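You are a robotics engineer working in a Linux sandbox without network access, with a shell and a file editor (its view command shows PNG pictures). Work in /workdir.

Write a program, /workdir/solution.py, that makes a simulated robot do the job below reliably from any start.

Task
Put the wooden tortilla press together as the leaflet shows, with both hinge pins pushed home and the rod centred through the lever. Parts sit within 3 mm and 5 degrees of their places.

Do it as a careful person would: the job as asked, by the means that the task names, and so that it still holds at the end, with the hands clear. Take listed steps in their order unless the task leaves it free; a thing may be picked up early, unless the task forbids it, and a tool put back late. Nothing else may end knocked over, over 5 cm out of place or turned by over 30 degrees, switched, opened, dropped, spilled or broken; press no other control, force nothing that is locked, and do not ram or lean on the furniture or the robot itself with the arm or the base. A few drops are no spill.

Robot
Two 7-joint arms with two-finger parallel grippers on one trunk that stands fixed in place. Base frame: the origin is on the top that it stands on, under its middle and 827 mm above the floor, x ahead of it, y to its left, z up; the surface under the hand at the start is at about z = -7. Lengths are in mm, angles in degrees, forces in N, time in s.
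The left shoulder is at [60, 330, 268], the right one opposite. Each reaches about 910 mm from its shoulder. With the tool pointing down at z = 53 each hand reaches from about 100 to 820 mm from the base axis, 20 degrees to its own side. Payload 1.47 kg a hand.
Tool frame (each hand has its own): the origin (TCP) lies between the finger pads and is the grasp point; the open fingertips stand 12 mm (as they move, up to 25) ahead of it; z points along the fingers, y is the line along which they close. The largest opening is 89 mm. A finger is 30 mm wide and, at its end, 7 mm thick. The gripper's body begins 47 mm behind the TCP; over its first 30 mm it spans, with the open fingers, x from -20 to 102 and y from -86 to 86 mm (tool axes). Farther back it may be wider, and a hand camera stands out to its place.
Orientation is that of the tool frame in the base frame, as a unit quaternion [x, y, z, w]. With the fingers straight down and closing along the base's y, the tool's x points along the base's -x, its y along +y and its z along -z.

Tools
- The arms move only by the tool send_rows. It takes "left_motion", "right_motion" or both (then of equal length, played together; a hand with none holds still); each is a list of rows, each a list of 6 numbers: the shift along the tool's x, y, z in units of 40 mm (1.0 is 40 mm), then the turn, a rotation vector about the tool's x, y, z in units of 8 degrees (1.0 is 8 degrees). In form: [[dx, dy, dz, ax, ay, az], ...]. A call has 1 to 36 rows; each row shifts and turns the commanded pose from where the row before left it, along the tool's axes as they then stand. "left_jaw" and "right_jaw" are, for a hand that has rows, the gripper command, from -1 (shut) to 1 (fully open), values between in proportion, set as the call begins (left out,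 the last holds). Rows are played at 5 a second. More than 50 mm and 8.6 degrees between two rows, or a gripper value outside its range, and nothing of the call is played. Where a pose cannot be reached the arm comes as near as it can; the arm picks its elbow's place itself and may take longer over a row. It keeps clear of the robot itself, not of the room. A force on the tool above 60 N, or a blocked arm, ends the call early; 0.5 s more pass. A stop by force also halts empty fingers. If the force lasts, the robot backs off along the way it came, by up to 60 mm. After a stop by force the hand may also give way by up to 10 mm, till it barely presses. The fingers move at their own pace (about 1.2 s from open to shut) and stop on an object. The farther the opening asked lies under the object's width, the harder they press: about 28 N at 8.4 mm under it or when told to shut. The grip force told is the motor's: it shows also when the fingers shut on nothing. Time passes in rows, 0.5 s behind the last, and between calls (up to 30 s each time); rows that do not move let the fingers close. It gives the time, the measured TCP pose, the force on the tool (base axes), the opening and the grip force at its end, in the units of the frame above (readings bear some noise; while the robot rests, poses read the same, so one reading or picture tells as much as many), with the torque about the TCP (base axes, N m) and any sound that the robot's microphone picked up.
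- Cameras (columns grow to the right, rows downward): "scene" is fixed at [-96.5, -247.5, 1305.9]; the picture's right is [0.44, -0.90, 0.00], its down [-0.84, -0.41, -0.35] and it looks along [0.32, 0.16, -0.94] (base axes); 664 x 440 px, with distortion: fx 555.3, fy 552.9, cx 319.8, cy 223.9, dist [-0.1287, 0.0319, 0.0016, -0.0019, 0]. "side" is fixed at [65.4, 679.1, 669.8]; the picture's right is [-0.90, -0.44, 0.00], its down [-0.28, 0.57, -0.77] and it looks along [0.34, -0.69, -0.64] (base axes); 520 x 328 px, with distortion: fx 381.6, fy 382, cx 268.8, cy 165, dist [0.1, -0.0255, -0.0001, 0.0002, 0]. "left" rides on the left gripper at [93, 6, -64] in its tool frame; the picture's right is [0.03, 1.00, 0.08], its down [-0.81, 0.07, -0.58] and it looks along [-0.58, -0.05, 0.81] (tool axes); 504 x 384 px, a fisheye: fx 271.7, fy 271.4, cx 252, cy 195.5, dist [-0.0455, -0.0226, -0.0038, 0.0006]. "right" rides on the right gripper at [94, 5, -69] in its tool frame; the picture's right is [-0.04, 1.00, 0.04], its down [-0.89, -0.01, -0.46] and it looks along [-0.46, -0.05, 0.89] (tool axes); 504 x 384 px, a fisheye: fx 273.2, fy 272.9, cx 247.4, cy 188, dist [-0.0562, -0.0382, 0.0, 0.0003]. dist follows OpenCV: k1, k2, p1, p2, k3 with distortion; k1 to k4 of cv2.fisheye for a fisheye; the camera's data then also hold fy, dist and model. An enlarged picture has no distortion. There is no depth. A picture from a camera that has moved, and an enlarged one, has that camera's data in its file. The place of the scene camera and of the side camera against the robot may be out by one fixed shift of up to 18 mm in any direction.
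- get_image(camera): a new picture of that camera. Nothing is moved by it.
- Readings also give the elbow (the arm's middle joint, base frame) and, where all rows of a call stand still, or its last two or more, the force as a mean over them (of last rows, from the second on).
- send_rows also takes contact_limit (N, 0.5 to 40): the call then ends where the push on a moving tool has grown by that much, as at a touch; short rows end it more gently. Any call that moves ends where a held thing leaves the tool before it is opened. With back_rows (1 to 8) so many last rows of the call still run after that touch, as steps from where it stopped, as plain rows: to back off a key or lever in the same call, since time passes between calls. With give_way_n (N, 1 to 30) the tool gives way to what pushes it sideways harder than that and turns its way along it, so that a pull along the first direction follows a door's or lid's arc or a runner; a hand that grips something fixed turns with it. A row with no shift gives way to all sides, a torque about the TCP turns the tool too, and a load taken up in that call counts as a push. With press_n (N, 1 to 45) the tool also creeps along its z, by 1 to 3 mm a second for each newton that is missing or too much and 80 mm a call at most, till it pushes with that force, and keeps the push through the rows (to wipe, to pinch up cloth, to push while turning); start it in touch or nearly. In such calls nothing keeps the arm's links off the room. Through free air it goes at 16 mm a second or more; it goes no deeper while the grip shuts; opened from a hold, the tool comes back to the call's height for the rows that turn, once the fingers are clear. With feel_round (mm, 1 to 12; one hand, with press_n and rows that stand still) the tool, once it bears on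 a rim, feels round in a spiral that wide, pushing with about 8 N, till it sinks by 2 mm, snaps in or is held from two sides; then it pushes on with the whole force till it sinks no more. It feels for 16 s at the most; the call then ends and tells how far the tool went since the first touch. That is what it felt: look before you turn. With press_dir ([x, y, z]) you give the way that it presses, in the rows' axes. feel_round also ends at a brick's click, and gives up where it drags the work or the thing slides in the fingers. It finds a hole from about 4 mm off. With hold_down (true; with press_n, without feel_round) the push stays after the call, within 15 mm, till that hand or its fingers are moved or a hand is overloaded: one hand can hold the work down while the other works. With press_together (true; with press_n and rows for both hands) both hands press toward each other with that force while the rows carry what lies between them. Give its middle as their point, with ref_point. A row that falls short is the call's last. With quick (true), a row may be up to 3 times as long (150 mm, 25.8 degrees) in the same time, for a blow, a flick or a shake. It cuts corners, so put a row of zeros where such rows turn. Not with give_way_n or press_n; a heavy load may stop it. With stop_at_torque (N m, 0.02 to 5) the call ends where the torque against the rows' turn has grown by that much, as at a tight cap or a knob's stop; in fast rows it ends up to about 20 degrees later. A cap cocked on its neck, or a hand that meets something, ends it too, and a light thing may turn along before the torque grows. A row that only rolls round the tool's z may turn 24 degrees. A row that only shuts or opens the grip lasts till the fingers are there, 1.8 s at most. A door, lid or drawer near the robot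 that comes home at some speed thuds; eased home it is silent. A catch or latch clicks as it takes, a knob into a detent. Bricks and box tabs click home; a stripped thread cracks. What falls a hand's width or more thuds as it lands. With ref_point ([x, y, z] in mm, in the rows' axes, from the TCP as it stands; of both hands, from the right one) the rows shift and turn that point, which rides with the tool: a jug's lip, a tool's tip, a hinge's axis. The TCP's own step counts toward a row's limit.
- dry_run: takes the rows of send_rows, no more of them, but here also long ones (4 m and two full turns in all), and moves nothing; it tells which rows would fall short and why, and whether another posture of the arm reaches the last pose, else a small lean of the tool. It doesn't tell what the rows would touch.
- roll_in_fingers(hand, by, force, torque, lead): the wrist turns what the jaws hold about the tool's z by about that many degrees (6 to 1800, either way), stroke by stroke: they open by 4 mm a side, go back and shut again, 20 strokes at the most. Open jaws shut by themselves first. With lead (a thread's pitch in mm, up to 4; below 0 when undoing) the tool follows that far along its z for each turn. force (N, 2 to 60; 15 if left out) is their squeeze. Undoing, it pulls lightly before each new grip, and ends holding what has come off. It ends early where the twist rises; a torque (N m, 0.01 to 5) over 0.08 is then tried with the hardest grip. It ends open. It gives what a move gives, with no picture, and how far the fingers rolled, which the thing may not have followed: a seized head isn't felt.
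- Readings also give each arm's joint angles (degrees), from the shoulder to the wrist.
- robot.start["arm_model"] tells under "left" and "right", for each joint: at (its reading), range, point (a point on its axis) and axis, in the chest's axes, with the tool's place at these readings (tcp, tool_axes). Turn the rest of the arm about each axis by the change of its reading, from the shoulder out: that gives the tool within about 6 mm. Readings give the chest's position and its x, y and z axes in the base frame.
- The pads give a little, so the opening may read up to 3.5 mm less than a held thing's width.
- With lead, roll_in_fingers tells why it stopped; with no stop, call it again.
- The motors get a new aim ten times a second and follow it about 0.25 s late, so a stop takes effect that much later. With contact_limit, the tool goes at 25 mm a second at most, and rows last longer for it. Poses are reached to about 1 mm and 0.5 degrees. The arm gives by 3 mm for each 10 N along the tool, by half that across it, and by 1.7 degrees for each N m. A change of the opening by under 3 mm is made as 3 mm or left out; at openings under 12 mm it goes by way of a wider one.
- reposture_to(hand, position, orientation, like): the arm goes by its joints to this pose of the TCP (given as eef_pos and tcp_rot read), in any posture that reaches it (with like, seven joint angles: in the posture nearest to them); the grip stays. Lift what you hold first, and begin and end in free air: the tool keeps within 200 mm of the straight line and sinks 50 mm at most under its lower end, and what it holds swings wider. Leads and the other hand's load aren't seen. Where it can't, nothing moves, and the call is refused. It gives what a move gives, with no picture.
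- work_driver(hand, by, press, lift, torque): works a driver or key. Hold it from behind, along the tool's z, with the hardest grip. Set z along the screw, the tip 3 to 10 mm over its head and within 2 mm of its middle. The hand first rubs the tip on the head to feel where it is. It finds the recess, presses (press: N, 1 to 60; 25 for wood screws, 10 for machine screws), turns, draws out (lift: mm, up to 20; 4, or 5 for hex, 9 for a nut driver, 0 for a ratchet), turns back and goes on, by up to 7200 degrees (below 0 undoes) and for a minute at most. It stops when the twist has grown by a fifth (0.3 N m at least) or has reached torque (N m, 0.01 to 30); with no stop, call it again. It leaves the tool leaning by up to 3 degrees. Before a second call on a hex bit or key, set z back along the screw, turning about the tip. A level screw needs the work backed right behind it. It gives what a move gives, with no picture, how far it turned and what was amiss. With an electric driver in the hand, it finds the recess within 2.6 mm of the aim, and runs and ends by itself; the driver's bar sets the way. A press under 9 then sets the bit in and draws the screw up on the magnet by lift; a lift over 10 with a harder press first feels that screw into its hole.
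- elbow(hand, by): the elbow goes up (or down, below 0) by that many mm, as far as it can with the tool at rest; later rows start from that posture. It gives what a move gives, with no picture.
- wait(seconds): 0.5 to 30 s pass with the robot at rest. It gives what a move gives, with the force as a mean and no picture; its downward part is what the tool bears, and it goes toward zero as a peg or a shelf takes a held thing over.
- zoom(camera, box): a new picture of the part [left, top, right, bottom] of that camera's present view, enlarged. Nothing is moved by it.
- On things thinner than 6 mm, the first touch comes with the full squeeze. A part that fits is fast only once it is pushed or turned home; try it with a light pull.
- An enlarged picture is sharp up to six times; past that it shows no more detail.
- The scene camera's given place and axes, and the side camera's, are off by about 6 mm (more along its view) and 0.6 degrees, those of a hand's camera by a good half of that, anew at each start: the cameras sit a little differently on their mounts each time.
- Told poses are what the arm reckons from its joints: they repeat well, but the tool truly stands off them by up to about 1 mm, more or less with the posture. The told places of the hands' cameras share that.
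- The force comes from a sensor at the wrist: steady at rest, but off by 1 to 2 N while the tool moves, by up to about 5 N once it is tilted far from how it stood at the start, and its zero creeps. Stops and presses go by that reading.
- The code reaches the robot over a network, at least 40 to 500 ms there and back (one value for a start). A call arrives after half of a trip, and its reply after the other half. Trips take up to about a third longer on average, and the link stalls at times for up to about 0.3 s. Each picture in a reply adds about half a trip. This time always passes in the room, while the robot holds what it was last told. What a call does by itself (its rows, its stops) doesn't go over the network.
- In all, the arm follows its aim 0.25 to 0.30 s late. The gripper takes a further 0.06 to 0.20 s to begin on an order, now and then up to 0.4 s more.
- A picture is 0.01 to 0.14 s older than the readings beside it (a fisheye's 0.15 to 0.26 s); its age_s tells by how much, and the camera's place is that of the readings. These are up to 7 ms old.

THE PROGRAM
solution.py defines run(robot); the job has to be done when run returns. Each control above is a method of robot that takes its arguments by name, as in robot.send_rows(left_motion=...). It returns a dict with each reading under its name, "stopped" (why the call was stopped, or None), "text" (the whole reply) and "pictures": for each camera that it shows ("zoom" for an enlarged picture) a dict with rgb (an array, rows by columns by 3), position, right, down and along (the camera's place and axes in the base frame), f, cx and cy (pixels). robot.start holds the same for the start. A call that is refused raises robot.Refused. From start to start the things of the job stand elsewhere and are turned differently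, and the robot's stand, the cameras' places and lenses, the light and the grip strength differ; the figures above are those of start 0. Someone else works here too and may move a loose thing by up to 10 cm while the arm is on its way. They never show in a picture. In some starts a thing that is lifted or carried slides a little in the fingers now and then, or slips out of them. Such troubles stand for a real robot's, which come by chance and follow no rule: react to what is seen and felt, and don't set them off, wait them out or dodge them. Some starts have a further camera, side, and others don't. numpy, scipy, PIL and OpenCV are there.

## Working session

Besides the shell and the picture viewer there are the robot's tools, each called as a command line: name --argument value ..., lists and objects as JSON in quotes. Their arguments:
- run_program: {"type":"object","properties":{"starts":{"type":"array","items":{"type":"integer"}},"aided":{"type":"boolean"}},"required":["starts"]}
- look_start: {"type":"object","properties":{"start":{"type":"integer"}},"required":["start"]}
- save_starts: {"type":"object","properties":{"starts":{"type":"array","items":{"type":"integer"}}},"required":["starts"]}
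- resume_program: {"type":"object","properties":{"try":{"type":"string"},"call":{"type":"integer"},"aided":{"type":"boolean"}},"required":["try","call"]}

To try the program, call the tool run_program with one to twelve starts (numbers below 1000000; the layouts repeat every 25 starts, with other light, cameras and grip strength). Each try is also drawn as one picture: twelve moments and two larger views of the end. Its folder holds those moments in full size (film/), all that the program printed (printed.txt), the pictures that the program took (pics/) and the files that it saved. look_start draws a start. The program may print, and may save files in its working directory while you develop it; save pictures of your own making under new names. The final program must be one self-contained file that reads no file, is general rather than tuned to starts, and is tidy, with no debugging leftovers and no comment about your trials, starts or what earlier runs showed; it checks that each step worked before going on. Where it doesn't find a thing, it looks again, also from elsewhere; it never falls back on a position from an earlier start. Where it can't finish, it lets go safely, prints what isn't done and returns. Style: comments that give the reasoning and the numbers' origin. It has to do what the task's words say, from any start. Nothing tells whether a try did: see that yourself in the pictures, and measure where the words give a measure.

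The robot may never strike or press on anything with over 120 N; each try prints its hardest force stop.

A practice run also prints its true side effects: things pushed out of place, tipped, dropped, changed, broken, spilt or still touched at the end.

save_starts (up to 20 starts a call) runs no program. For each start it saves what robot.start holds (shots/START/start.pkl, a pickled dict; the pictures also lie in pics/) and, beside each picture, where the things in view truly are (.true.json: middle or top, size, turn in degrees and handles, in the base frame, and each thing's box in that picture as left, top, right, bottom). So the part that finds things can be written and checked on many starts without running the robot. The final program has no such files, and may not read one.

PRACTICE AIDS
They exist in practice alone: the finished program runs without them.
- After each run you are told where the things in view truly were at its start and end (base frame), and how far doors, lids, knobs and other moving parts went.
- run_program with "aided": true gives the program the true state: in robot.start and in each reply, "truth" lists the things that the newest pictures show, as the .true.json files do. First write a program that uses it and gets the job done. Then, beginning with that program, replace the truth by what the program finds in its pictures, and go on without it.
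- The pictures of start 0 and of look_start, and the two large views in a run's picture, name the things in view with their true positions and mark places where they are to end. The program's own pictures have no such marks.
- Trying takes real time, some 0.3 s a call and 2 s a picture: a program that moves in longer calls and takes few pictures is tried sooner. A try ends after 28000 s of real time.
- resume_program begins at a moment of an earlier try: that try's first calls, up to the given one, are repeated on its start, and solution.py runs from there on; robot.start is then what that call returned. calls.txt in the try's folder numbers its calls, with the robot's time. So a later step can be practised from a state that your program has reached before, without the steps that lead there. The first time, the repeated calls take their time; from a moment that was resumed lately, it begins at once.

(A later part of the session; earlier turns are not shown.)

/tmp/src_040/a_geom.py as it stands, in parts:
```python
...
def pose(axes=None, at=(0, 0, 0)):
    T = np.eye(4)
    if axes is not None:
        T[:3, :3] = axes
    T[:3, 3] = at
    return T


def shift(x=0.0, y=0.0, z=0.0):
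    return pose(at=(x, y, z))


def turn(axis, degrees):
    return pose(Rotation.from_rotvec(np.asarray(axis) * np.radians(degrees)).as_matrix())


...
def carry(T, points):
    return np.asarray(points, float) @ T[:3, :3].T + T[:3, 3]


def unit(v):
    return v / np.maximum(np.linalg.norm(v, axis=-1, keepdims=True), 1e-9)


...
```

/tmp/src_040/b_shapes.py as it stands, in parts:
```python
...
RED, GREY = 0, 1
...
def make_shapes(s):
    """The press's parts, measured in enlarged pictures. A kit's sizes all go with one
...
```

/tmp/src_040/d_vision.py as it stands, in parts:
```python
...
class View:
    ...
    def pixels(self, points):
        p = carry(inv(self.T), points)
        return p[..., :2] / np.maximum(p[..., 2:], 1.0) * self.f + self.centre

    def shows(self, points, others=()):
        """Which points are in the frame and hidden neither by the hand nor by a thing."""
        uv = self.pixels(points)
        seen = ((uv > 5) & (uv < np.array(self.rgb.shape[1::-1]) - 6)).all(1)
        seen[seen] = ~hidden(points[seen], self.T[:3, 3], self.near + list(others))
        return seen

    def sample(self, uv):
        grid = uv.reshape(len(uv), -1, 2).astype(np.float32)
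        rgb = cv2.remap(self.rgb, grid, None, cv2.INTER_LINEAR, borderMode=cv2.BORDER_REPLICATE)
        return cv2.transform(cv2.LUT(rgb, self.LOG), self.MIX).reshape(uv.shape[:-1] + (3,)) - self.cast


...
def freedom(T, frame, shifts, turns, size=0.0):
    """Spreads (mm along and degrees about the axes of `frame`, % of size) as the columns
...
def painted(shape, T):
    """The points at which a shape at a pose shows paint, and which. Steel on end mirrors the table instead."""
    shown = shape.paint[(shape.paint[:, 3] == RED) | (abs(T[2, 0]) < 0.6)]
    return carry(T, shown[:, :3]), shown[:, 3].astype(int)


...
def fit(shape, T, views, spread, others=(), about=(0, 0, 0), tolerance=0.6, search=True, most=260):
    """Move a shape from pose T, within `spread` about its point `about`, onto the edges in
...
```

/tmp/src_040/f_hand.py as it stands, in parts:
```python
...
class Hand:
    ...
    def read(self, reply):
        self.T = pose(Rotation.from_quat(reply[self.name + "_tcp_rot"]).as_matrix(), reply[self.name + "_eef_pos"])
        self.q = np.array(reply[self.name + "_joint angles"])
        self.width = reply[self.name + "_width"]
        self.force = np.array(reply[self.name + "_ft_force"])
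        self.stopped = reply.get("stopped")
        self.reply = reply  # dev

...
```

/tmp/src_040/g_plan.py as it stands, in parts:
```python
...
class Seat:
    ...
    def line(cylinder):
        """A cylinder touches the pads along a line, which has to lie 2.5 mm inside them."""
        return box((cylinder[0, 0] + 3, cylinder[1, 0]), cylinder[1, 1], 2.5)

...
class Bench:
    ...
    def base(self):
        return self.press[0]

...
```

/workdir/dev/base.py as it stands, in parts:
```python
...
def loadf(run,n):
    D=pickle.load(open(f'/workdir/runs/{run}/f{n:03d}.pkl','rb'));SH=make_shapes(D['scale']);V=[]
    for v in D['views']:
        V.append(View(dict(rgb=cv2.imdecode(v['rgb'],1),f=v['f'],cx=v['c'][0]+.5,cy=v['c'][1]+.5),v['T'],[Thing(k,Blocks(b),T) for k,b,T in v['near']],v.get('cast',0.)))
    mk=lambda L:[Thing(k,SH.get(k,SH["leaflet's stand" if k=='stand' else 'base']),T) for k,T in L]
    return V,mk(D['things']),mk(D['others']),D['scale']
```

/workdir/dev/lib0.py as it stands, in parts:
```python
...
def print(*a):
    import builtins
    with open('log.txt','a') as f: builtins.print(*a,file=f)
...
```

```bash
cd /workdir && python dev/v_at.py 041_start154 1 422 -366 12 60; cat src/e_detect.py
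```

```text
# ---------------------------------------------------------------------------
# Finding things on the table
# ---------------------------------------------------------------------------

class Chart:
    """Views from above, merged into one map for each height: only what really is at that
    height coincides in all of them. A map's layers are edges of eight directions, red and steel."""

    CELL = 2.0
    CORNER, CELLS = np.array([40.0, -520.0]), np.array([380, 520])  # all that the hands can reach

    def __init__(self, views):
        self.maps = {}
        self.sheets = [self._sheet(view) for view in views]

    def _sheet(self, view):
        """A view's layers on the plane z = 0, and a last one that tells where it sees anything."""
        eye, ray = view.T[:3, 3], view.T[:3, :3] @ np.r_[(len(view.rgb) / 2 - view.centre) / view.f, 1]
        corner = (eye - ray * eye[2] / ray[2])[:2] - 330
        grid = np.dstack([*(np.mgrid[:660, :660] + corner[:, None, None]), np.zeros((660, 660))])
        image = view.sample(view.pixels(grid))
        steepness = []
        for blur in (2.4, 0.8):
            dx, dy = np.gradient(cv2.GaussianBlur(image, None, blur), axis=(0, 1))
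            steepness.append(np.sqrt((dx ** 2 + dy ** 2).sum(2)))
        sharp = np.maximum(steepness[1] - steepness[0], 0) ** 2
        doubled = np.arctan2(*(cv2.GaussianBlur(a.sum(2), None, 1.2) for a in (-2 * dx * dy, dy ** 2 - dx ** 2)))
        layers = [sharp / (sharp + 0.02 ** 2) * np.maximum(np.cos(doubled - k * np.pi / 4), 0) ** 2 for k in range(8)]
        layers = [cv2.dilate(layer, np.ones((3, 3))) for layer in layers] + list(np.moveaxis(paints(image), 2, 0))
        layers = np.dstack([cv2.GaussianBlur(a, None, 1.0) - cv2.blur(a, (41, 41)) for a in layers])[::2, ::2]
        seen = view.shows(grid[3::6, 3::6].reshape(-1, 3)).reshape(110, 110).astype(np.float32)
        seen = cv2.resize(cv2.erode(seen, np.ones((3, 3))), (330, 330))[..., None]
        return eye, corner, (100 * np.dstack([layers * seen, seen])).astype(np.int16)

    def map(self, z):
        """The layers at a height, in percent."""
        z = 4 * round(z / 4)
        if z not in self.maps:
            total = 0
            for eye, corner, sheet in self.sheets:
                spread = eye[2] / (eye[2] - z)
                x, y = (eye[:2] + (self.CORNER - eye[:2]) * spread - corner) / self.CELL
                total += cv2.warpAffine(sheet, np.array([[spread, 0, y], [0, spread, x]]), self.CELLS[::-1],
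                                        flags=cv2.INTER_LINEAR | cv2.WARP_INVERSE_MAP)
            # Where few views agree that counts for less.
            merged = total[..., :-1] / (total[..., -1:] / np.float32(100) + 0.7)
            self.maps[z] = np.moveaxis(merged, 2, 0).astype(np.int8, "C")
        return self.maps[z]

    def places(self, shape, rest, count):
        """The likeliest (merit, pose) of a shape, turned about z and shifted from its pose `rest`."""
        lines = shape.outline(carry(inv(rest), rest[:3, 3] + 400 * Z))
        lines = lines[carry(rest, lines[:, :3])[:, 2] < 160]  # higher up the views hardly overlap
        lines = lines[np.linspace(0, len(lines) - 1, int(np.clip(len(lines) / 8, 40, 120))).astype(int)]
        ways = lines[:, 3:] @ rest[:3, :3].T
        points, bearings = carry(rest, lines[:, :3]), np.degrees(np.arctan2(ways[:, 1], ways[:, 0]))
        spots, paint = painted(shape, rest)
        points = np.r_[points, spots]
        maps = [self.map(z) for z in points[:, 2]]
        best, yaws = np.zeros(self.CELLS, np.int16), np.zeros(self.CELLS)
        radius = max(np.linalg.norm(points[:, :2], axis=1).max(), 25)
        for yaw in np.arange(0, 360, np.degrees(4 / radius)):  # steps of 4 mm at the rim
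            cells = np.round(carry(turn(Z, yaw), points)[:, :2] / self.CELL).astype(int)
            (x0, y0), (x1, y1) = (-cells.min(0)).clip(0), self.CELLS - cells.max(0).clip(0)
            if x0 < x1 and y0 < y1:
                total = np.zeros((x1 - x0, y1 - y0), np.int16)
                directions = np.round((bearings + yaw) / 22.5).astype(int) % 8
                for layers, (x, y), k in zip(maps, cells, np.r_[directions, 8 + paint]):
                    total += layers[k, x0 + x:x1 + x, y0 + y:y1 + y]
                better = total > best[x0:x1, y0:y1]
                best[x0:x1, y0:y1][better], yaws[x0:x1, y0:y1][better] = total[better], yaw
        peaks = np.argwhere((best == cv2.dilate(best, np.ones((7, 7)))) & (best > 0))
        peaks = peaks[np.argsort(-best[tuple(peaks.T)])[:count]]
        return [(best[x, y] / len(points), shift(*place) @ turn(Z, yaws[x, y]) @ rest)
                for (x, y), place in zip(peaks, self.CORNER + self.CELL * peaks)]


KIT = {"plate": 1, "lever": 1, "pin": 2, "rod": 1, "tall post": 2, "short post": 2}  # the plainest to see first


class Stocktaking:
    """Puts on the bench what some views from above show. The chart proposes places, a fit in
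    the views themselves decides, and what has been found rules out its room for the rest."""

    SEEN = 0.3  # from so far off, things score less than FOUND

    def __init__(self, bench, overviews):
        self.bench, self.overviews, self.views = bench, overviews, sum(overviews, [])
        self.chart, self.before = Chart(self.views), bench.loose

    def reconcile(self, shape, T, size=0.0):
        """The arms disagree by up to 2 mm, which a fit in the views of both takes for 3 mm of height.
        So fit a shape in each overview alone, and shift the views till it is in one place in all."""
        fits = [(fit(shape, T, views, freedom(T, pose(), (2, 2, 3), (0, 0, 0.4), size), tolerance=0.7), views)
                for views in self.overviews]
        note("  reconcile", *[(round(f.score, 2), round(f.size, 4), f.T[:3, 3]) for f, _ in fits])  # dev
        fits = [(found, views) for found, views in fits if found.score > FOUND]
        if not fits:
            return T, 1.0
        T = T @ nudge(np.mean([offset(T, found.T) for found, _ in fits], 0))
        for found, views in fits:
            for view in views:
                change = pose(at=(T - found.T)[:3, 3])
                view.T, view.near = change @ view.T, [thing.at(change @ thing.T) for thing in view.near]
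        self.chart = Chart(self.views)
        return T, np.mean([found.size for found, _ in fits])

    def fitted(self, shape, T, kind, size=0.0, leaning=False):
        points = carry(T, shape.outline(carry(inv(T), T[:3, 3] + 400 * Z))[::9, :3])
        shares = np.array([view.shows(points).mean() for view in self.views])
        views = [self.views[i] for i in np.argsort(-shares)[:None if kind == "board" else 8] if shares[i]]
        spin = 170 / np.ptp(points, axis=0).max()
        flat = freedom(T, pose(), (2.5, 2.5, 0.7 + 1.5 * size), (0, 0, max(spin, 0.5)), size)
        others = self.bench.things(self.bench.press if kind == "base" else ())
        coarsely = dict(others=others, tolerance=0.9, most=120)
        if kind == "leaflet":
            return fit(shape, T, views, freedom(T, T, (8, 2, 2), (2, 1, 1)), others, tolerance=1.2)
        if leaning:
            T = fit(shape, T, views, freedom(T, pose(), 3, min(2.5 * spin, 8)), **coarsely).T
            return fit(shape, T, views, freedom(T, pose(), 1.5, min(spin, 4)), **coarsely)
        if kind in ROUND:  # which may lie across an edge
            found = fit_firmly(shape, T, views, flat, freedom(T, pose(), 3, 1.5 * spin), **coarsely)
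            return crosswise(shape, found, views, **coarsely) if found.score > self.SEEN else found
        if "post" in kind:
            found = fit(shape, T, views, flat, **coarsely)
            T = end_for_end(shape, found.T, views, others) if found.score > self.SEEN else found.T
            return found if T is found.T else fit(shape, T, views, 0 * flat, search=False, **coarsely)
        return fit(shape, T, views, flat, others, tolerance=0.9)

    def likeliest(self, shape, rests, count):
        places = [place for rest in rests for place in self.chart.places(shape, rest, count)]
        return [T for _, T in sorted(places, key=lambda place: -place[0])]

    def sized(self, kind, guesses, doubt):
        """The best fit from some guesses of pose and of the kit's size, and the size by that fit."""
        found, s = max(((self.fitted(make_shapes(s)[kind], T, kind, doubt), s) for T, s in guesses),
                       key=lambda pair: pair[0].score)
        note("  sized", kind, round(found.score, 2), s * found.size, found.T[:3, 3])  # dev
        return found, round(s * found.size, 4)

    def size_up(self):
        """The base tells the table's height, which is within 1 cm of z = -7, and the kit's size;
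        the board, being three times as long, then tells that size better."""
        bench = self.bench
        guesses = sorted(((*place, s) for s in np.arange(0.9, 1.09, 0.03) for z in (10, 18, 26)
                          for place in self.chart.places(make_shapes(s)["base"], shift(z=z), 1)), key=lambda g: -g[0])
        base, s = self.sized("base", [(T, s) for _, T, s in guesses[:3]], 1.5)
        base, s = self.sized("base", [(base.T @ turn(Z, flip), s + more)
                                      for flip in (0, 180) for more in (-0.01, 0, 0.01)], 0.7)
        if base.score < self.SEEN:
            return False
        place, size = self.reconcile(make_shapes(s)["base"], base.T, 0.5)
        s = round(s * size, 4)
        board, board_size = self.sized("board", [(T, s + more) for more in (-0.006, 0, 0.006) for T in self.likeliest(
            make_shapes(s + more)["board"], [shift(z=place[2, 3] - 15 * s)], 1)], 0.3)
        s = board_size if board.score > FOUND else s
        bench.scale, bench.shapes, bench.table = s, make_shapes(s), place[2, 3] - 25 * s
        bench.press = [Thing("base", bench.shapes["base"], place)]
        return True

    def find_press(self):
        bench, shape = self.bench, Group(self.bench.press)
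        guesses = [bench.base.T] + self.likeliest(shape, [shift(z=bench.base.T[2, 3])], 3)
        found = max((self.fitted(shape, T, "base") for T in guesses), key=lambda f: f.score)
        note("  press", round(found.score, 2), offset(bench.base.T, found.T))  # dev
        if found.score > self.SEEN:
            bench.put_press(self.reconcile(shape, found.T)[0])
        return found.score > self.SEEN

    def can_lie(self, thing):
        """Whether a thing is borne by something and not inside anything; the board's sockets and cradles
        are hollow. The leaflet's margin looks just like the rod, which therefore has to be clear of it."""
        def gap_to(own, kinds, boxes=None):
            solids = [t.solids()[:boxes] for t in self.bench.things() if t.kind in kinds]
            return clearance(own, np.concatenate(solids)) if solids else np.inf

        whole = thing.solids()
        bottom = extent(whole)[0]
        level = thing.kind not in ROUND and np.abs(thing.T[2, :3]).max() > 0.9995  # then its middle must be borne
        foot = placed(shift(*thing.T[:2, 3], bottom), box(3, 3, (0, 1))[None]) if level else whole
        height = bottom - self.bench.table
        return min(height, gap_to(foot, ("board", "base", *KIT))) < 4 \
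            and min(height, gap_to(whole, ("board",), 1), gap_to(whole, ("base", "stand", *KIT))) > -4 \
            and (thing.kind != "rod" or gap_to(whole, ("stand",)) > 12)

    def guesses(self, kind, leaning):
        """Where a thing may be: in one of its seats, where it was, or on the table or on something flat."""
        bench, shape = self.bench, self.bench.shapes[kind]
        board = bench.table + 10 * bench.scale
        if kind == "board":
            return self.likeliest(shape, [shift(z=board)], 2)
        if kind == "leaflet":  # leaning back, away from the robot
            return [T for T in self.likeliest(shape, [shift(z=bench.table) @ turn(X, 63)], 60) if T[0, 1] > 0.3][:8]
        levels = [bench.table, board] + [t.T[2, 3] + t.shape.boxes[0, 1, 2] for t in bench.things()
                                         if t.kind in ("base", "plate")]
        levels += [board + 15 * bench.scale] * leaning  # on the sockets
        levels += [extent(t.solids())[1] for t in bench.things() if (t.kind, kind) == ("plate", "lever")]
        rests = [raised(T, z) for T in (leaning_poses if leaning else resting_poses)(kind, shape) for z in levels]
        rests += [shift(z=board + CRADLES[2] * bench.scale)] * (kind == "rod")
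        lying = (T for T in self.likeliest(shape, rests, 30) if self.can_lie(Thing(kind, shape, T)))
        seats = [bench.base.T @ seat.T for seat in bench.seats() if seat.kind == kind]
        if kind in ROUND:
            seats = [lengthwise(shape, T @ shift(x), self.views, bench.things()) for T in seats for x in (-40, 40)]
        stayed = [t.T for t in self.before if t.kind == kind]
        return seats + stayed + list(itertools.islice(lying, 100 if leaning else 30 if "post" in kind else 12))

    def background(self, thing):
        """The score of a thing in the first survey's views, if no such part lay there: then it is a
        figment. That holds only as long as what the first survey found is not in doubt."""
        views, parts = self.bench.at_first
        if any(part.kind == t.kind == thing.kind and gap(part.T, t.T)[0] < 15
               for part in parts for t in [thing, *self.bench.doubted]):
            return 0.0
        spread = freedom(thing.T, pose(), 1, 1)
        return max(0.0, fit(thing.shape, thing.T, views, spread, tolerance=0.9, search=False, most=120).score)

    def candidates(self, kind, leaning=False):
        """The things of a kind that the views bear out, each with its merit; most real ones have over 1."""
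        bench, shape = self.bench, self.bench.shapes[kind]
        for T in self.guesses(kind, leaning):
            found = self.fitted(shape, T, kind, leaning=leaning)
            thing = Thing(kind, shape, upright(kind, found.T))
            possible = kind not in KIT or self.can_lie(thing) or bench.seat_of(thing)
            if possible and found.score > self.SEEN and found.paint > PAINTED:
                doubts = sum(t.kind == kind and gap(t.T, found.T)[0] < 8 for t in bench.doubted)
                expected = kind in FLAT and bool(bench.seat_of(thing)) \
                    or not doubts and any(t.kind == kind and gap(t.T, found.T)[0] < 4 for t in self.before)
                # A shadow can look just like the rod, but it does not lie in the cradles.
                cradled = any(np.linalg.norm(carry(t.T, CRADLES * bench.scale) - found.T[:3, 3]) < 20
                              for t in bench.fixed if (t.kind, kind) == ("board", "rod"))
                # With more freedom, a shape fits better by chance too.
                merit = found.score + found.worse_half + (found.paint - 1) / 2 - 0.2 * leaning
                thing.why = round(found.score, 2), round(found.worse_half, 2), round(found.paint, 2), leaning  # dev
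                yield merit + cradled + 0.3 * expected - 0.7 * doubts - self.background(thing), thing

    def lacking(self, kind):
        return KIT.get(kind, 1) - sum(t.kind == kind for t in self.bench.things())

    def accept(self, candidates, least):
        """Put the best of some candidates on the bench, as far as they are lacking and have a `least` merit."""
        bench = self.bench
        for merit, thing in sorted(candidates, key=lambda candidate: -candidate[0]):
            alike = [t for t in bench.things() if t.kind == thing.kind]
            if all(gap(t.T, thing.T)[0] > 15 and clearance(t.solids(), thing.solids()) > -8 for t in alike):
                note("  cand", thing.kind, self.lacking(thing.kind) * (merit > least), round(merit, 2), *thing.why, thing.T[:3, 3], thing.T[2, :3])  # dev
                if merit < least or not self.lacking(thing.kind):
                    return
                (bench.loose if thing.kind in KIT else bench.fixed).append(thing)
                if thing.kind == "leaflet":
                    bench.fixed.append(Thing("stand", bench.shapes["leaflet's stand"], thing.T))

    def find(self, kind, thoroughly):
        """Put the things of a kind that are plain to see on the bench; `thoroughly`, the likeliest for
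        the rest too. The faintest count only once each hand has looked over the table twice."""
        lying = list(self.candidates(kind)) if self.lacking(kind) else []
        self.accept(lying, 1)
        if thoroughly and self.lacking(kind):
            leaning = list(self.candidates(kind, leaning=True)) if kind in KIT else []
            self.accept(lying + leaning, 0.65 if kind in KIT and len(self.overviews) < 4 else -np.inf)

    def run(self):
        """Gives the kinds of things that were not found. Small parts hide one another, so the
        faint ones are left till the plain ones are known."""
        bench = self.bench
        bench.fixed, bench.loose = [], []
        if not (self.find_press() if bench.press else self.size_up()):
            return ["base"]
        large, small = ["board", "leaflet", *FLAT], [kind for kind in KIT if kind not in FLAT]
        for kinds, thoroughly in ((large, True), (small, False), (small, True)):
            for kind in kinds:
                self.find(kind, thoroughly)
        missing = list(filter(self.lacking, large + small))
        if not missing and not bench.at_first[0]:
            bench.at_first = self.views, [thing.at(thing.T) for thing in bench.things()]
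        return missing
```

View /workdir/v/a.jpg

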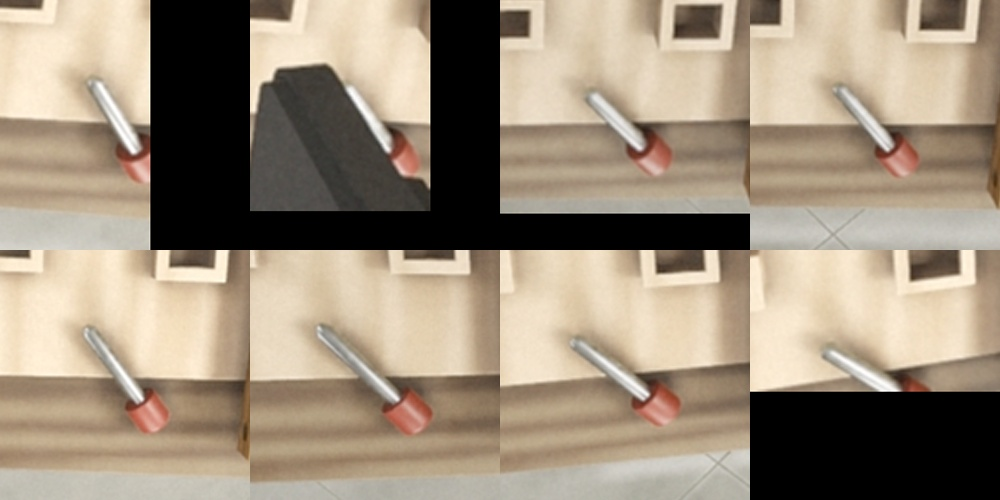

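```bash
cd /workdir && (ALL=1 python dev/t_re.py 041_start154:1 > /tmp/o1 2>&1 &); cat > /tmp/col.py <<'EOF'
exec(open('/workdir/dev/base.py').read())
for run in sorted(os.listdir('/workdir/runs')):
    if run[:3] not in ('033','034','036','037','038','039','041'): continue
    try:
        V,_,_,s=loadf(run,1)
        f=sorted(glob.glob(f'/workdir/runs/{run}/f*_refit.jpg'))[0];_,Th,O,s=loadf(run,int(os.path.basename(f)[1:4]))
    except Exception as e: print(run,e);continue
    A=Th+O;out=[]
    def col(P,skip):
        c=[v.sample(v.pixels(P))[v.shows(P,[t for t in A if t is not skip and t.kind!='board'])] for v in V];c=np.vstack(c)
        return np.median(c,0) if len(c) else np.zeros(3)
    def fm(c): return f'{c[0]:.1f}/{c[1]-c[2]:.2f}/{c[2]:.2f}'
    for k in ('lever','pin'):
        for t in A:
            if t.kind==k:
                P,p=painted(t.shape,t.T);out+=[k[0]+' '+fm(col(P[p==RED],t))]
                if k=='lever': lw=col(carry(t.T,np.linspace((0,-90,10),(0,30,10),12)),t)
                break
    for k in ('base','plate'):
        t=[t for t in A if t.kind==k][0];z=t.shape.boxes[0,1,2]
        out+=[k[0]+' '+fm(col(carry(t.T,[(x,y,z) for x in(-50,0,50) for y in(-80,-50,20,50)]),t))]
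    allc=np.vstack([v.sample(np.mgrid[10:500:8,10:500:8].T.reshape(-1,2).astype(float)) for v in V]);r=allc[:,1]-allc[:,2]
    print(run[2:3],run[9:].rjust(3),*out,'lw',fm(lw),'pct',np.percentile(r,[50,90,98,99.5,99.9]))
EOF
python /tmp/col.py; sleep 20; cat /tmp/o1
```

```text
3  50 l 4.3/1.65/-0.01 p 4.4/2.41/-0.18 b 4.5/0.40/0.23 p 4.8/0.43/0.28 lw 4.8/0.11/0.32 pct [-0.08  0.42  0.55  0.74  1.91]
3  51 l 4.7/2.19/-0.40 p 4.5/1.47/0.13 b 4.8/0.47/0.17 p 5.0/0.44/0.29 lw 5.1/0.30/0.20 pct [0.04 0.47 0.61 0.79 2.18]
3  52 l 4.6/1.42/0.19 p 4.6/1.99/-0.22 b 4.6/0.25/0.39 p 4.8/0.27/0.40 lw 4.9/0.04/0.43 pct [0.02 0.26 0.44 0.93 1.73]
3  53 l 4.4/2.13/0.10 p 4.3/1.65/0.38 b 4.4/0.36/0.26 p 4.5/0.77/0.29 lw 4.8/0.16/0.57 pct [0.19 0.39 0.85 1.09 2.12]
3  54 l 4.6/2.26/-0.31 p 4.3/2.65/-0.39 b 4.4/0.41/0.24 p 4.6/0.15/0.59 lw 5.0/0.35/0.25 pct [0.01 0.39 0.53 1.   2.44]
3  55 l 4.8/2.01/-0.24 p 4.5/1.64/0.05 b 4.7/0.24/0.28 p 4.9/0.11/0.53 lw 5.2/0.19/0.29 pct [0.02 0.23 0.37 0.78 2.09]
3  56 l 4.4/2.12/-0.01 p 4.2/1.54/0.33 b 4.3/0.40/0.28 p 4.4/0.43/0.41 lw 4.7/0.19/0.45 pct [-0.    0.4   0.54  0.93  2.15]
3  57 l 4.6/1.92/-0.25 p 4.8/2.11/-0.20 b 4.8/0.42/0.20 p 4.9/0.37/0.34 lw 5.1/0.21/0.25 pct [0.01 0.41 0.53 0.67 2.  ]
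3  58 l 4.5/1.82/0.19 p 4.5/1.50/0.09 b 4.5/0.37/0.27 p 4.7/0.56/0.20 lw 4.9/0.03/0.56 pct [0.06 0.41 0.65 1.27 1.87]
3  60 l 4.5/1.72/0.01 p 4.2/2.31/-0.39 b 4.5/0.47/0.24 p 4.7/0.15/0.37 lw 4.9/0.12/0.37 pct [0.14 0.48 0.54 0.6  1.78]
3  61 l 4.7/1.33/0.18 p 4.7/1.18/0.22 b 4.7/0.25/0.20 p 5.0/0.23/0.41 lw 5.2/-0.06/0.38 pct [0.05 0.4  0.5  0.6  1.33]
4  29 l 4.6/2.12/-0.07 p 4.6/1.83/-0.13 b 4.6/0.62/0.08 p 4.6/0.44/0.29 lw 5.0/0.17/0.38 pct [0.08 0.55 0.72 0.96 2.22]
4  34 l 4.5/1.80/0.33 p 4.4/1.70/0.30 b 4.5/0.45/0.21 p 4.6/0.08/0.60 lw 4.9/-0.03/0.63 pct [0.01 0.4  0.48 0.6  1.79]
4  75 l 4.4/1.72/0.10 p 4.5/1.74/-0.15 b 4.6/0.32/0.20 p 4.7/0.12/0.54 lw 4.9/0.06/0.45 pct [0.02 0.3  0.38 0.56 1.76]
4  76 l 4.6/1.89/-0.19 p 4.6/2.34/-0.25 b 4.7/0.31/0.25 p 4.8/0.10/0.41 lw 5.0/0.17/0.29 pct [0.05 0.44 0.56 0.73 1.99]
4  77 l 4.4/2.23/-0.08 p 4.5/1.59/0.20 b 4.3/0.26/0.43 p 4.6/0.18/0.54 lw 4.8/0.24/0.43 pct [0.11 0.39 0.49 0.86 2.24]
4  78 l 4.7/1.97/-0.15 p 4.6/1.68/0.17 b 4.7/0.39/0.21 p 4.9/0.37/0.35 lw 5.1/0.09/0.34 pct [-0.04  0.37  0.58  0.82  1.98]
4  80 l 4.8/1.75/-0.15 p 4.8/1.34/0.04 b 4.6/0.39/0.23 p 4.8/0.34/0.22 lw 5.2/0.11/0.28 pct [-0.01  0.39  0.48  0.68  1.83]
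4  81 l 4.8/1.53/0.14 p 4.9/1.52/-0.18 b 4.8/0.30/0.27 p 4.9/0.43/0.30 lw 5.2/-0.03/0.43 pct [0.03 0.32 0.55 0.91 1.64]
4  82 l 4.5/1.50/0.30 p 4.5/2.29/-0.37 b 4.7/0.42/0.25 p 4.8/0.36/0.31 lw 4.9/-0.04/0.54 pct [0.1  0.44 0.54 0.8  1.69]
4  83 l 4.5/1.58/0.25 p 4.4/2.08/0.05 b 4.8/0.23/0.33 p 4.9/0.46/0.21 lw 4.9/-0.15/0.53 pct [0.13 0.55 0.69 1.25 1.83]
4  85 l 4.4/1.59/0.24 p 4.5/1.46/0.03 b 4.4/0.56/0.18 p 4.5/0.30/0.45 lw 4.8/0.05/0.48 pct [-0.03  0.52  0.63  0.71  1.55]
4  86 l 4.6/2.12/-0.04 p 4.7/2.05/-0.24 b 4.6/0.29/0.35 p 4.7/0.18/0.54 lw 5.1/0.17/0.43 pct [0.05 0.28 0.38 0.51 2.08]
6 100 l 4.4/2.18/-0.25 p 4.4/1.54/0.16 b 4.6/0.52/0.27 p 4.5/-0.10/0.74 lw 4.8/0.30/0.30 pct [-0.07  0.45  0.56  0.68  2.16]
6 101 l 4.7/2.28/-0.24 p 4.5/2.28/-0.12 b 4.7/0.35/0.23 p 4.7/0.31/0.37 lw 5.1/0.24/0.34 pct [0.03 0.34 0.43 0.63 2.3 ]
6 102 l 4.4/1.85/0.00 p 4.7/1.93/-0.20 b 4.5/0.49/0.23 p 4.6/0.21/0.45 lw 4.7/0.16/0.42 pct [0.06 0.38 0.54 0.69 1.93]
6 103 l 4.6/2.17/0.08 p 4.4/2.76/-0.26 b 4.6/0.36/0.28 p 4.7/0.53/0.33 lw 5.1/0.01/0.58 pct [0.   0.38 0.67 0.95 2.27]
6 104 l 4.4/1.64/0.25 p 4.2/1.83/0.12 b 4.5/0.47/0.18 p 4.5/0.15/0.48 lw 4.9/-0.00/0.48 pct [0.03 0.4  0.49 0.75 1.76]
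6 105 l 4.4/1.47/0.22 p 4.5/1.48/0.30 b 4.6/0.54/0.14 p 4.7/-0.01/0.74 lw 4.8/0.03/0.42 pct [-0.03  0.44  0.57  0.64  1.51]
6 106 l 4.6/1.41/0.38 p 4.6/1.65/-0.03 b 4.7/0.61/0.12 p 4.6/0.33/0.32 lw 5.1/-0.05/0.52 pct [0.03 0.49 0.65 0.8  1.67]
6 107 l 4.5/1.60/0.09 p 0.0/0.00/0.00 b 4.6/0.35/0.29 p 4.9/0.19/0.40 lw 4.9/0.12/0.36 pct [0.14 0.34 0.43 0.63 1.56]
6 108 l 4.5/2.06/-0.11 p 4.3/1.92/-0.04 b 4.6/0.48/0.15 p 4.5/0.26/0.41 lw 5.0/0.14/0.40 pct [0.02 0.44 0.56 1.43 2.16]
6 109 l 4.6/1.99/-0.17 p 4.5/2.09/-0.22 b 4.6/0.44/0.15 p 4.7/0.36/0.35 lw 5.0/0.22/0.31 pct [0.02 0.42 0.5  0.58 2.02]
6 110 l 4.5/1.88/-0.04 p 4.4/1.33/0.25 b 4.5/0.65/0.20 p 4.7/0.55/0.20 lw 4.9/0.20/0.36 pct [0.1  0.62 0.71 0.81 1.9 ]
6 111 l 4.6/2.32/-0.19 p 4.7/1.57/0.24 b 4.8/0.28/0.34 p 4.9/0.41/0.40 lw 5.0/0.17/0.39 pct [0.17 0.46 0.59 0.78 2.32]
7  12 l 4.5/2.91/-0.50 p 4.3/2.31/-0.21 b 4.5/0.63/0.13 p 4.6/0.45/0.25 lw 4.9/0.50/0.31 pct [0.04 0.59 0.7  0.94 2.93]
7  13 l 4.6/2.71/-0.41 p 4.6/1.56/0.10 b 4.5/0.48/0.15 p 4.7/0.27/0.38 lw 5.0/0.37/0.33 pct [-0.03  0.44  0.53  0.83  2.71]
7  14 l 4.5/2.19/0.02 p 4.4/2.40/-0.24 b 4.6/0.56/0.16 p 4.7/0.18/0.47 lw 4.9/0.13/0.50 pct [0.08 0.52 0.61 0.89 2.26]
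7  15 l 4.6/1.57/0.11 p 4.5/2.06/-0.06 b 4.6/0.32/0.26 p 4.9/0.29/0.43 lw 5.0/0.05/0.40 pct [0.   0.33 0.47 1.24 1.72]
7  16 l 4.6/2.25/-0.19 p 4.4/1.43/-0.03 b 4.6/0.63/0.14 p 4.6/0.16/0.40 lw 4.9/0.26/0.40 pct [-0.    0.54  0.66  1.38  2.34]
7  17 l 4.4/2.44/-0.29 p 4.8/1.79/-0.03 b 4.6/0.63/0.19 p 4.9/0.14/0.49 lw 4.8/0.32/0.36 pct [0.01 0.56 0.71 0.85 2.43]
8  13 l 4.6/2.67/-0.40 p 4.6/1.58/0.10 b 4.5/0.48/0.15 p 4.7/0.27/0.37 lw 5.0/0.36/0.33 pct [-0.03  0.44  0.53  0.83  2.7 ]
8  18 l 4.5/1.86/0.15 p 4.4/2.28/-0.17 b 4.7/0.68/0.14 p 4.6/0.52/0.28 lw 4.9/0.02/0.57 pct [0.11 0.63 0.75 0.93 1.95]
8  19 l 4.4/2.33/-0.29 p 4.4/2.41/-0.35 b 4.5/0.49/0.17 p 4.6/0.49/0.32 lw 4.8/0.29/0.35 pct [0.   0.48 0.59 1.51 2.42]
8  20 l 4.6/1.83/-0.06 p 4.5/2.20/-0.31 b 4.6/0.42/0.22 p 4.6/0.40/0.29 lw 5.0/0.16/0.34 pct [0.   0.43 0.52 0.66 1.9 ]
8  21 l 4.4/2.50/-0.39 p 4.4/2.09/-0.34 b 4.5/0.63/0.11 p 4.8/0.15/0.39 lw 4.9/0.36/0.27 pct [0.1  0.56 0.68 0.76 2.5 ]
8  22 l 4.6/1.80/0.04 p 4.6/1.82/-0.22 b 4.6/0.56/0.17 p 4.7/0.39/0.31 lw 5.0/0.13/0.44 pct [0.01 0.52 0.64 1.09 1.93]
8  23 l 4.5/1.41/0.16 p 4.7/1.46/0.07 b 4.6/0.31/0.37 p 4.8/0.04/0.49 lw 4.9/0.04/0.38 pct [-0.    0.28  0.38  1.17  1.5 ]
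8  24 l 4.6/2.41/-0.41 p 4.4/2.02/0.05 b 4.8/0.63/0.21 p 4.8/0.39/0.33 lw 5.1/0.31/0.24 pct [0.02 0.59 0.7  1.18 2.44]
9 112 l 4.4/2.05/-0.24 p 4.5/1.17/0.27 b 4.5/0.52/0.11 p 4.7/0.32/0.46 lw 4.8/0.28/0.25 pct [0.04 0.47 0.61 0.72 2.02]
9 113 l 4.6/2.22/-0.29 p 4.5/1.49/0.13 b 4.7/0.49/0.19 p 4.7/0.17/0.55 lw 5.0/0.28/0.29 pct [0.02 0.57 0.69 0.84 2.22]
9 115 l 4.5/1.56/0.04 p 4.5/2.12/-0.25 b 4.6/0.30/0.27 p 4.8/0.49/0.29 lw 5.0/0.08/0.33 pct [0.05 0.35 0.61 1.18 1.85]
9 117 l 4.4/1.42/0.33 p 4.6/1.74/0.03 b 4.6/0.53/0.17 p 4.7/0.00/0.76 lw 4.8/-0.08/0.56 pct [0.06 0.49 0.6  0.98 1.81]
9 120 l 4.7/2.03/-0.38 p 4.7/1.95/-0.32 b 4.7/0.33/0.19 p 4.6/0.18/0.35 lw 5.1/0.30/0.16 pct [0.06 0.33 0.54 0.85 2.14]
9 121 l 4.3/1.59/0.07 p 4.5/2.14/-0.33 b 4.5/0.61/0.07 p 4.6/0.17/0.41 lw 4.7/0.11/0.39 pct [0.01 0.54 0.67 0.75 1.66]
9 122 l 4.7/1.63/-0.14 p 4.5/1.55/0.05 b 4.6/0.25/0.24 p 4.8/0.40/0.30 lw 4.9/0.25/0.26 pct [0.04 0.29 0.48 0.83 1.85]
9 127 l 4.5/1.77/0.04 p 4.4/1.27/0.36 b 4.5/0.17/0.33 p 4.6/0.42/0.38 lw 4.8/0.11/0.42 pct [0.04 0.38 0.52 1.   1.79]
9 129 l 4.8/1.61/0.05 p 4.4/1.66/0.28 b 4.7/0.49/0.20 p 4.6/0.12/0.46 lw 5.2/0.07/0.39 pct [0.04 0.56 0.68 0.91 1.75]
9 136 l 4.3/1.52/0.12 p 4.6/2.03/-0.11 b 4.4/0.25/0.32 p 4.6/0.38/0.38 lw 4.8/0.05/0.41 pct [0.03 0.26 0.45 0.9  1.6 ]
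9 147 l 4.4/2.04/0.05 p 4.2/1.94/0.05 b 4.5/0.27/0.42 p 4.4/0.53/0.28 lw 4.8/0.14/0.53 pct [0.18 0.39 0.62 1.02 2.14]
1 145 l 4.4/2.53/-0.18 p 4.4/1.45/0.14 b 4.5/0.46/0.25 p 4.8/0.40/0.29 lw 5.0/0.16/0.42 pct [0.01 0.45 0.54 0.71 2.52]
1 147 l 4.4/2.01/0.09 p 4.2/1.94/0.06 b 4.5/0.25/0.44 p 4.4/0.55/0.27 lw 4.8/0.11/0.55 pct [0.16 0.39 0.62 1.   2.11]
1 152 l 4.5/1.95/-0.23 p 4.6/1.27/0.09 b 4.6/0.29/0.18 p 4.6/0.16/0.50 lw 4.8/0.30/0.26 pct [0.07 0.4  0.52 1.25 1.99]
1 153 l 4.7/2.43/-0.43 p 4.6/1.74/0.09 b 4.8/0.41/0.21 p 4.9/0.20/0.44 lw 5.1/0.28/0.26 pct [0.08 0.41 0.49 1.42 2.54]
1 154 l 4.7/1.24/0.24 p 4.5/1.12/0.19 b 4.8/0.38/0.20 p 4.9/0.13/0.46 lw 5.1/-0.08/0.38 pct [0.06 0.35 0.44 0.59 1.35]
1 156 l 4.5/2.29/-0.26 p 4.4/2.25/-0.27 b 4.4/0.42/0.23 p 4.5/0.26/0.39 lw 4.8/0.36/0.32 pct [0.12 0.51 0.6  1.04 2.46]
1 158 l 4.4/1.99/-0.11 p 4.1/1.27/0.22 b 4.3/0.24/0.30 p 4.4/0.54/0.28 lw 4.7/0.27/0.36 pct [0.15 0.41 0.6  0.99 2.01]
1 161 l 4.5/1.57/0.20 p 4.7/1.73/-0.10 b 4.6/0.28/0.25 p 4.7/0.42/0.37 lw 5.0/-0.07/0.47 pct [0.04 0.5  0.64 0.96 1.71]
1 162 l 4.4/1.81/-0.11 p 4.4/2.26/-0.30 b 4.3/0.37/0.26 p 4.4/0.58/0.23 lw 4.8/0.29/0.29 pct [0.1  0.41 0.67 0.82 1.91]
1 163 l 4.6/1.52/0.19 p 4.6/1.14/0.28 b 4.6/0.17/0.39 p 4.9/0.27/0.38 lw 5.1/0.00/0.39 pct [-0.03  0.23  0.43  0.66  1.57]
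1 197 l 4.7/1.89/-0.07 p 4.2/2.04/0.16 b 4.7/0.66/0.21 p 4.7/0.45/0.42 lw 5.1/0.13/0.40 pct [-0.03  0.6   0.69  1.2   2.06]
```

```bash
cd /workdir && cat /tmp/o1; cat > /tmp/col2.py <<'EOF'
exec(open('/workdir/dev/base.py').read())
rows=[];pix=[]
for run in sorted(os.listdir('/workdir/runs')):
    if run[:3] not in ('033','034','036','037','038','039','041'): continue
    try:
        V,_,_,s=loadf(run,1)
        f=sorted(glob.glob(f'/workdir/runs/{run}/f*_refit.jpg'))[0];_,Th,O,s=loadf(run,int(os.path.basename(f)[1:4]))
    except Exception as e: print(run,e);continue
    A=Th+O
    def col(P,skip,V):
        c=[v.sample(v.pixels(P))[v.shows(P,[t for t in A if t is not skip and t.kind!='board'])] for v in V];c=np.vstack(c)
        return np.median(c,0) if len(c) else None
    for W in (V[:len(V)//2],V[len(V)//2:]):
      for t in A:
        c=None
        if t.kind in('lever','pin'):
            P,p=painted(t.shape,t.T);c=col(P[p==RED],t,W)
        elif t.kind in ('base','plate','board'):
            z=t.shape.boxes[0,1,2];c=col(carry(t.T,[(x*(1+4*(t.kind=='board')),y,z) for x in(-50,0,50) for y in(-80,-50,20,50)]),t,W)
        elif 'post' in t.kind: c=col(carry(t.T,[(x,y,z) for x in(-3,3) for y in(-5,5) for z in (5,15)]),t,W)
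        if c is not None: rows.append((run,t.kind,*c))
      c=col(np.array([(x,y,-7.) for x in (120,140,560,580) for y in (-200,-100,100,200)]),None,W)
      if c is not None: rows.append((run,'table',*c))
    if run=='041_start154':
        d=np.array([np.cos(np.radians(-56)),np.sin(np.radians(-56)),-.1])
        print('154b',col(np.array([422,-366,12])+np.outer(np.linspace(17,28,6),d),None,V))
pickle.dump(rows,open('/tmp/cols.pkl','wb'))
im=np.full((700,1000,3),255,'u1');C=dict(lever=(0,0,255),pin=(255,0,255),base=(0,0,0),plate=(0,120,0),board=(200,200,0),table=(255,0,0))
for r in rows: cv2.circle(im,(int(r[3]*330)+20,int(450-r[4]*400)),2,C.get(r[1],(0,150,255)),-1)
for x in np.arange(0,3,.5): cv2.line(im,(int(x*330)+20,0),(int(x*330)+20,700),(200,200,200));cv2.putText(im,str(x),(int(x*330)+22,690),0,.5,0)
for y in (-.5,0,.5,1): cv2.line(im,(0,int(450-y*400)),(1000,int(450-y*400)),(200,200,200));cv2.putText(im,str(y),(0,int(450-y*400)),0,.5,0)
cv2.imwrite('/workdir/v/cols.png',im)
EOF
python /tmp/col2.py
```

```text
041_start154:1 missing ['pin'] 116 s
plate 1 1.34 0.69 0.65 1.0 False [348.01 266.29  28.92] [0. 0. 1.] err -1
lever 1 1.29 0.81 0.59 0.77 False [ 501.11 -294.37   17.54] [0. 0. 1.] err -1
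pin 2 1.78 1.03 0.87 0.77 False [564.61 244.85   5.99] [-0.12  0.    0.99] err -1
rod 1 1.88 0.64 0.24 1.0 False [ 229.29 -246.57   20.95] [0. 0. 1.] err -1
tall post 2 1.42 0.76 0.67 1.0 False [544.46  22.64  41.37] [0. 0. 1.] err -1
tall post 1 1.05 0.56 0.49 1.0 False [ 128.6  -125.73    8.16] [-1.  0.  0.] err -1
short post 2 1.67 0.86 0.81 1.0 False [ 291.95 -211.11   30.73] [0. 0. 1.] err -1
short post 1 1.48 0.77 0.71 1.0 False [ 448.2  -196.32   30.54] [0. 0. 1.] err -1
short post 0 0.54 0.34 0.21 1.0 False [ 453.33 -305.61   30.12] [-0.  0. -1.] err -1
pin 0 0.15 0.38 -0.03 1.0 True [ 513.81 -168.58   22.7 ] [-0.65  0.    0.76] err -1
154b [5.01 0.75 0.09]
```

View /workdir/v/cols.png

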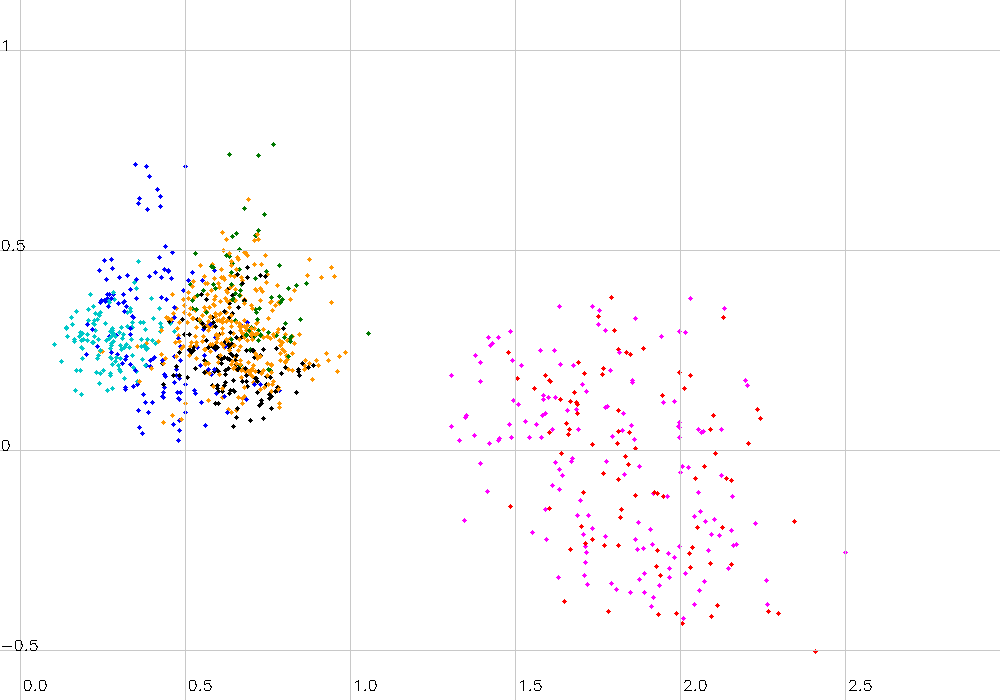

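```bash
cd /workdir && cat > /tmp/p154.py <<'EOF'
exec(open('/workdir/dev/base.py').read())
V,_,_,s=loadf('041_start154',1);_,Th,O,s=loadf('041_start154',3)
sh=make_shapes(s)['pin'];T=shift(422,-366,12)@turn(Z,124)@turn(Y,-10)
W=[v for v in V if v.shows(carry(T,[(-30,0,0),(30,0,0)])).all()]
f=fit(sh,T,W,freedom(T,pose(),3,5),tolerance=.9);f=fit(sh,f.T,W,freedom(T,pose(),1,2),tolerance=.9);print(len(W),f.T[:3,3],f.T[:3,0],f[1:])
for v in W:
    ac=unit(np.cross(f.T[:3,0],f.T[:3,3]-v.T[:3,3]));P=carry(f.T,np.outer(np.linspace(-29,-17,6),X))
    print(v.cast,*[np.median(v.sample(v.pixels(P+k*ac)),0) for k in (-12,-5,0,5,12)])
EOF
python /tmp/p154.py; grep -n "paints(\|paint_votes\|\.paint\b" src/*.py | cut -c1-170
```

```text
5 [ 420.67 -367.13   11.42] [-0.53  0.82  0.22] (np.float64(0.6764971780776977), 0.5482693142118503, np.float64(-0.2071526527404785), np.float64(1.0))
[0.   0.05 0.07] [4.72 0.26 0.15] [4.42 1.34 0.21] [4.88 0.88 0.11] [5.12 0.51 0.03] [4.99 0.2  0.16]
[0.   0.05 0.07] [4.74 0.26 0.19] [4.58 1.3  0.19] [4.93 0.84 0.1 ] [4.99 0.75 0.08] [4.92 0.24 0.18]
[0.   0.05 0.07] [4.85 0.31 0.19] [4.8  1.17 0.16] [4.99 0.95 0.1 ] [4.81 1.25 0.17] [4.74 0.34 0.2 ]
[0.   0.05 0.07] [4.63 0.32 0.22] [4.51 1.45 0.23] [4.98 0.79 0.09] [4.75 1.26 0.17] [4.67 0.33 0.22]
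[0.   0.05 0.07] [4.65 0.3  0.18] [4.43 1.52 0.28] [5.04 0.77 0.08] [5.05 0.79 0.09] [5.01 0.25 0.19]
src/b_shapes.py:80:        self.boxes, self.paint = np.array(boxes) * scale, dabs(scale, stripes)
src/b_shapes.py:128:        self.boxes, self.paint = np.array(boxes) * scale, dabs(scale, stripes)
src/b_shapes.py:160:        self.shape, self.paint = shape, shape.paint
src/d_vision.py:42:def paints(colours):
src/d_vision.py:166:    shown = shape.paint[(shape.paint[:, 3] == RED) | (abs(T[2, 0]) < 0.6)]
src/d_vision.py:170:def paint_votes(points, paint, views, others):
src/d_vision.py:177:        votes += seen * (2 * paints(view.sample(view.pixels(points)))[np.arange(len(points)), paint] - 1)
src/d_vision.py:198:    votes, voters = paint_votes(*painted(shape, T), views, others)
src/d_vision.py:203:        paint = 2 * PAINTED if len(shape.paint) else 1.0
src/d_vision.py:218:    start, end, paint = shape.paint[0, 0] - 1, shape.paint[11, 0] + 1, int(shape.paint[0, 3])
src/d_vision.py:225:        vote, _ = paint_votes(axis, paint, [view], others)
src/d_vision.py:236:                search=False, **options) for side in (-1, 1) if found.paint < PAINTED]
src/d_vision.py:237:    return max([found] + [f for f in fits if f.paint > 0.7], key=lambda f: f.score + f.paint / 4)
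src/e_detect.py:31:        layers = [cv2.dilate(layer, np.ones((3, 3))) for layer in layers] + list(np.moveaxis(paints(image), 2, 0))
src/e_detect.py:226:            if possible and found.score > self.SEEN and found.paint > PAINTED:
src/e_detect.py:234:                merit = found.score + found.worse_half + (found.paint - 1) / 2 - 0.2 * leaning
src/e_detect.py:235:                thing.why = round(found.score, 2), round(found.worse_half, 2), round(found.paint, 2), leaning  # dev
src/h_job.py:184:        note("refit", part.kind, len(views), round(found.score, 2), round(found.paint, 2), offset(part.T, found.T))  # dev
src/h_job.py:186:        if found.score < FOUND or found.paint < PAINTED - 0.6 * (found.score > 0.6):  # glare may wash it out
```

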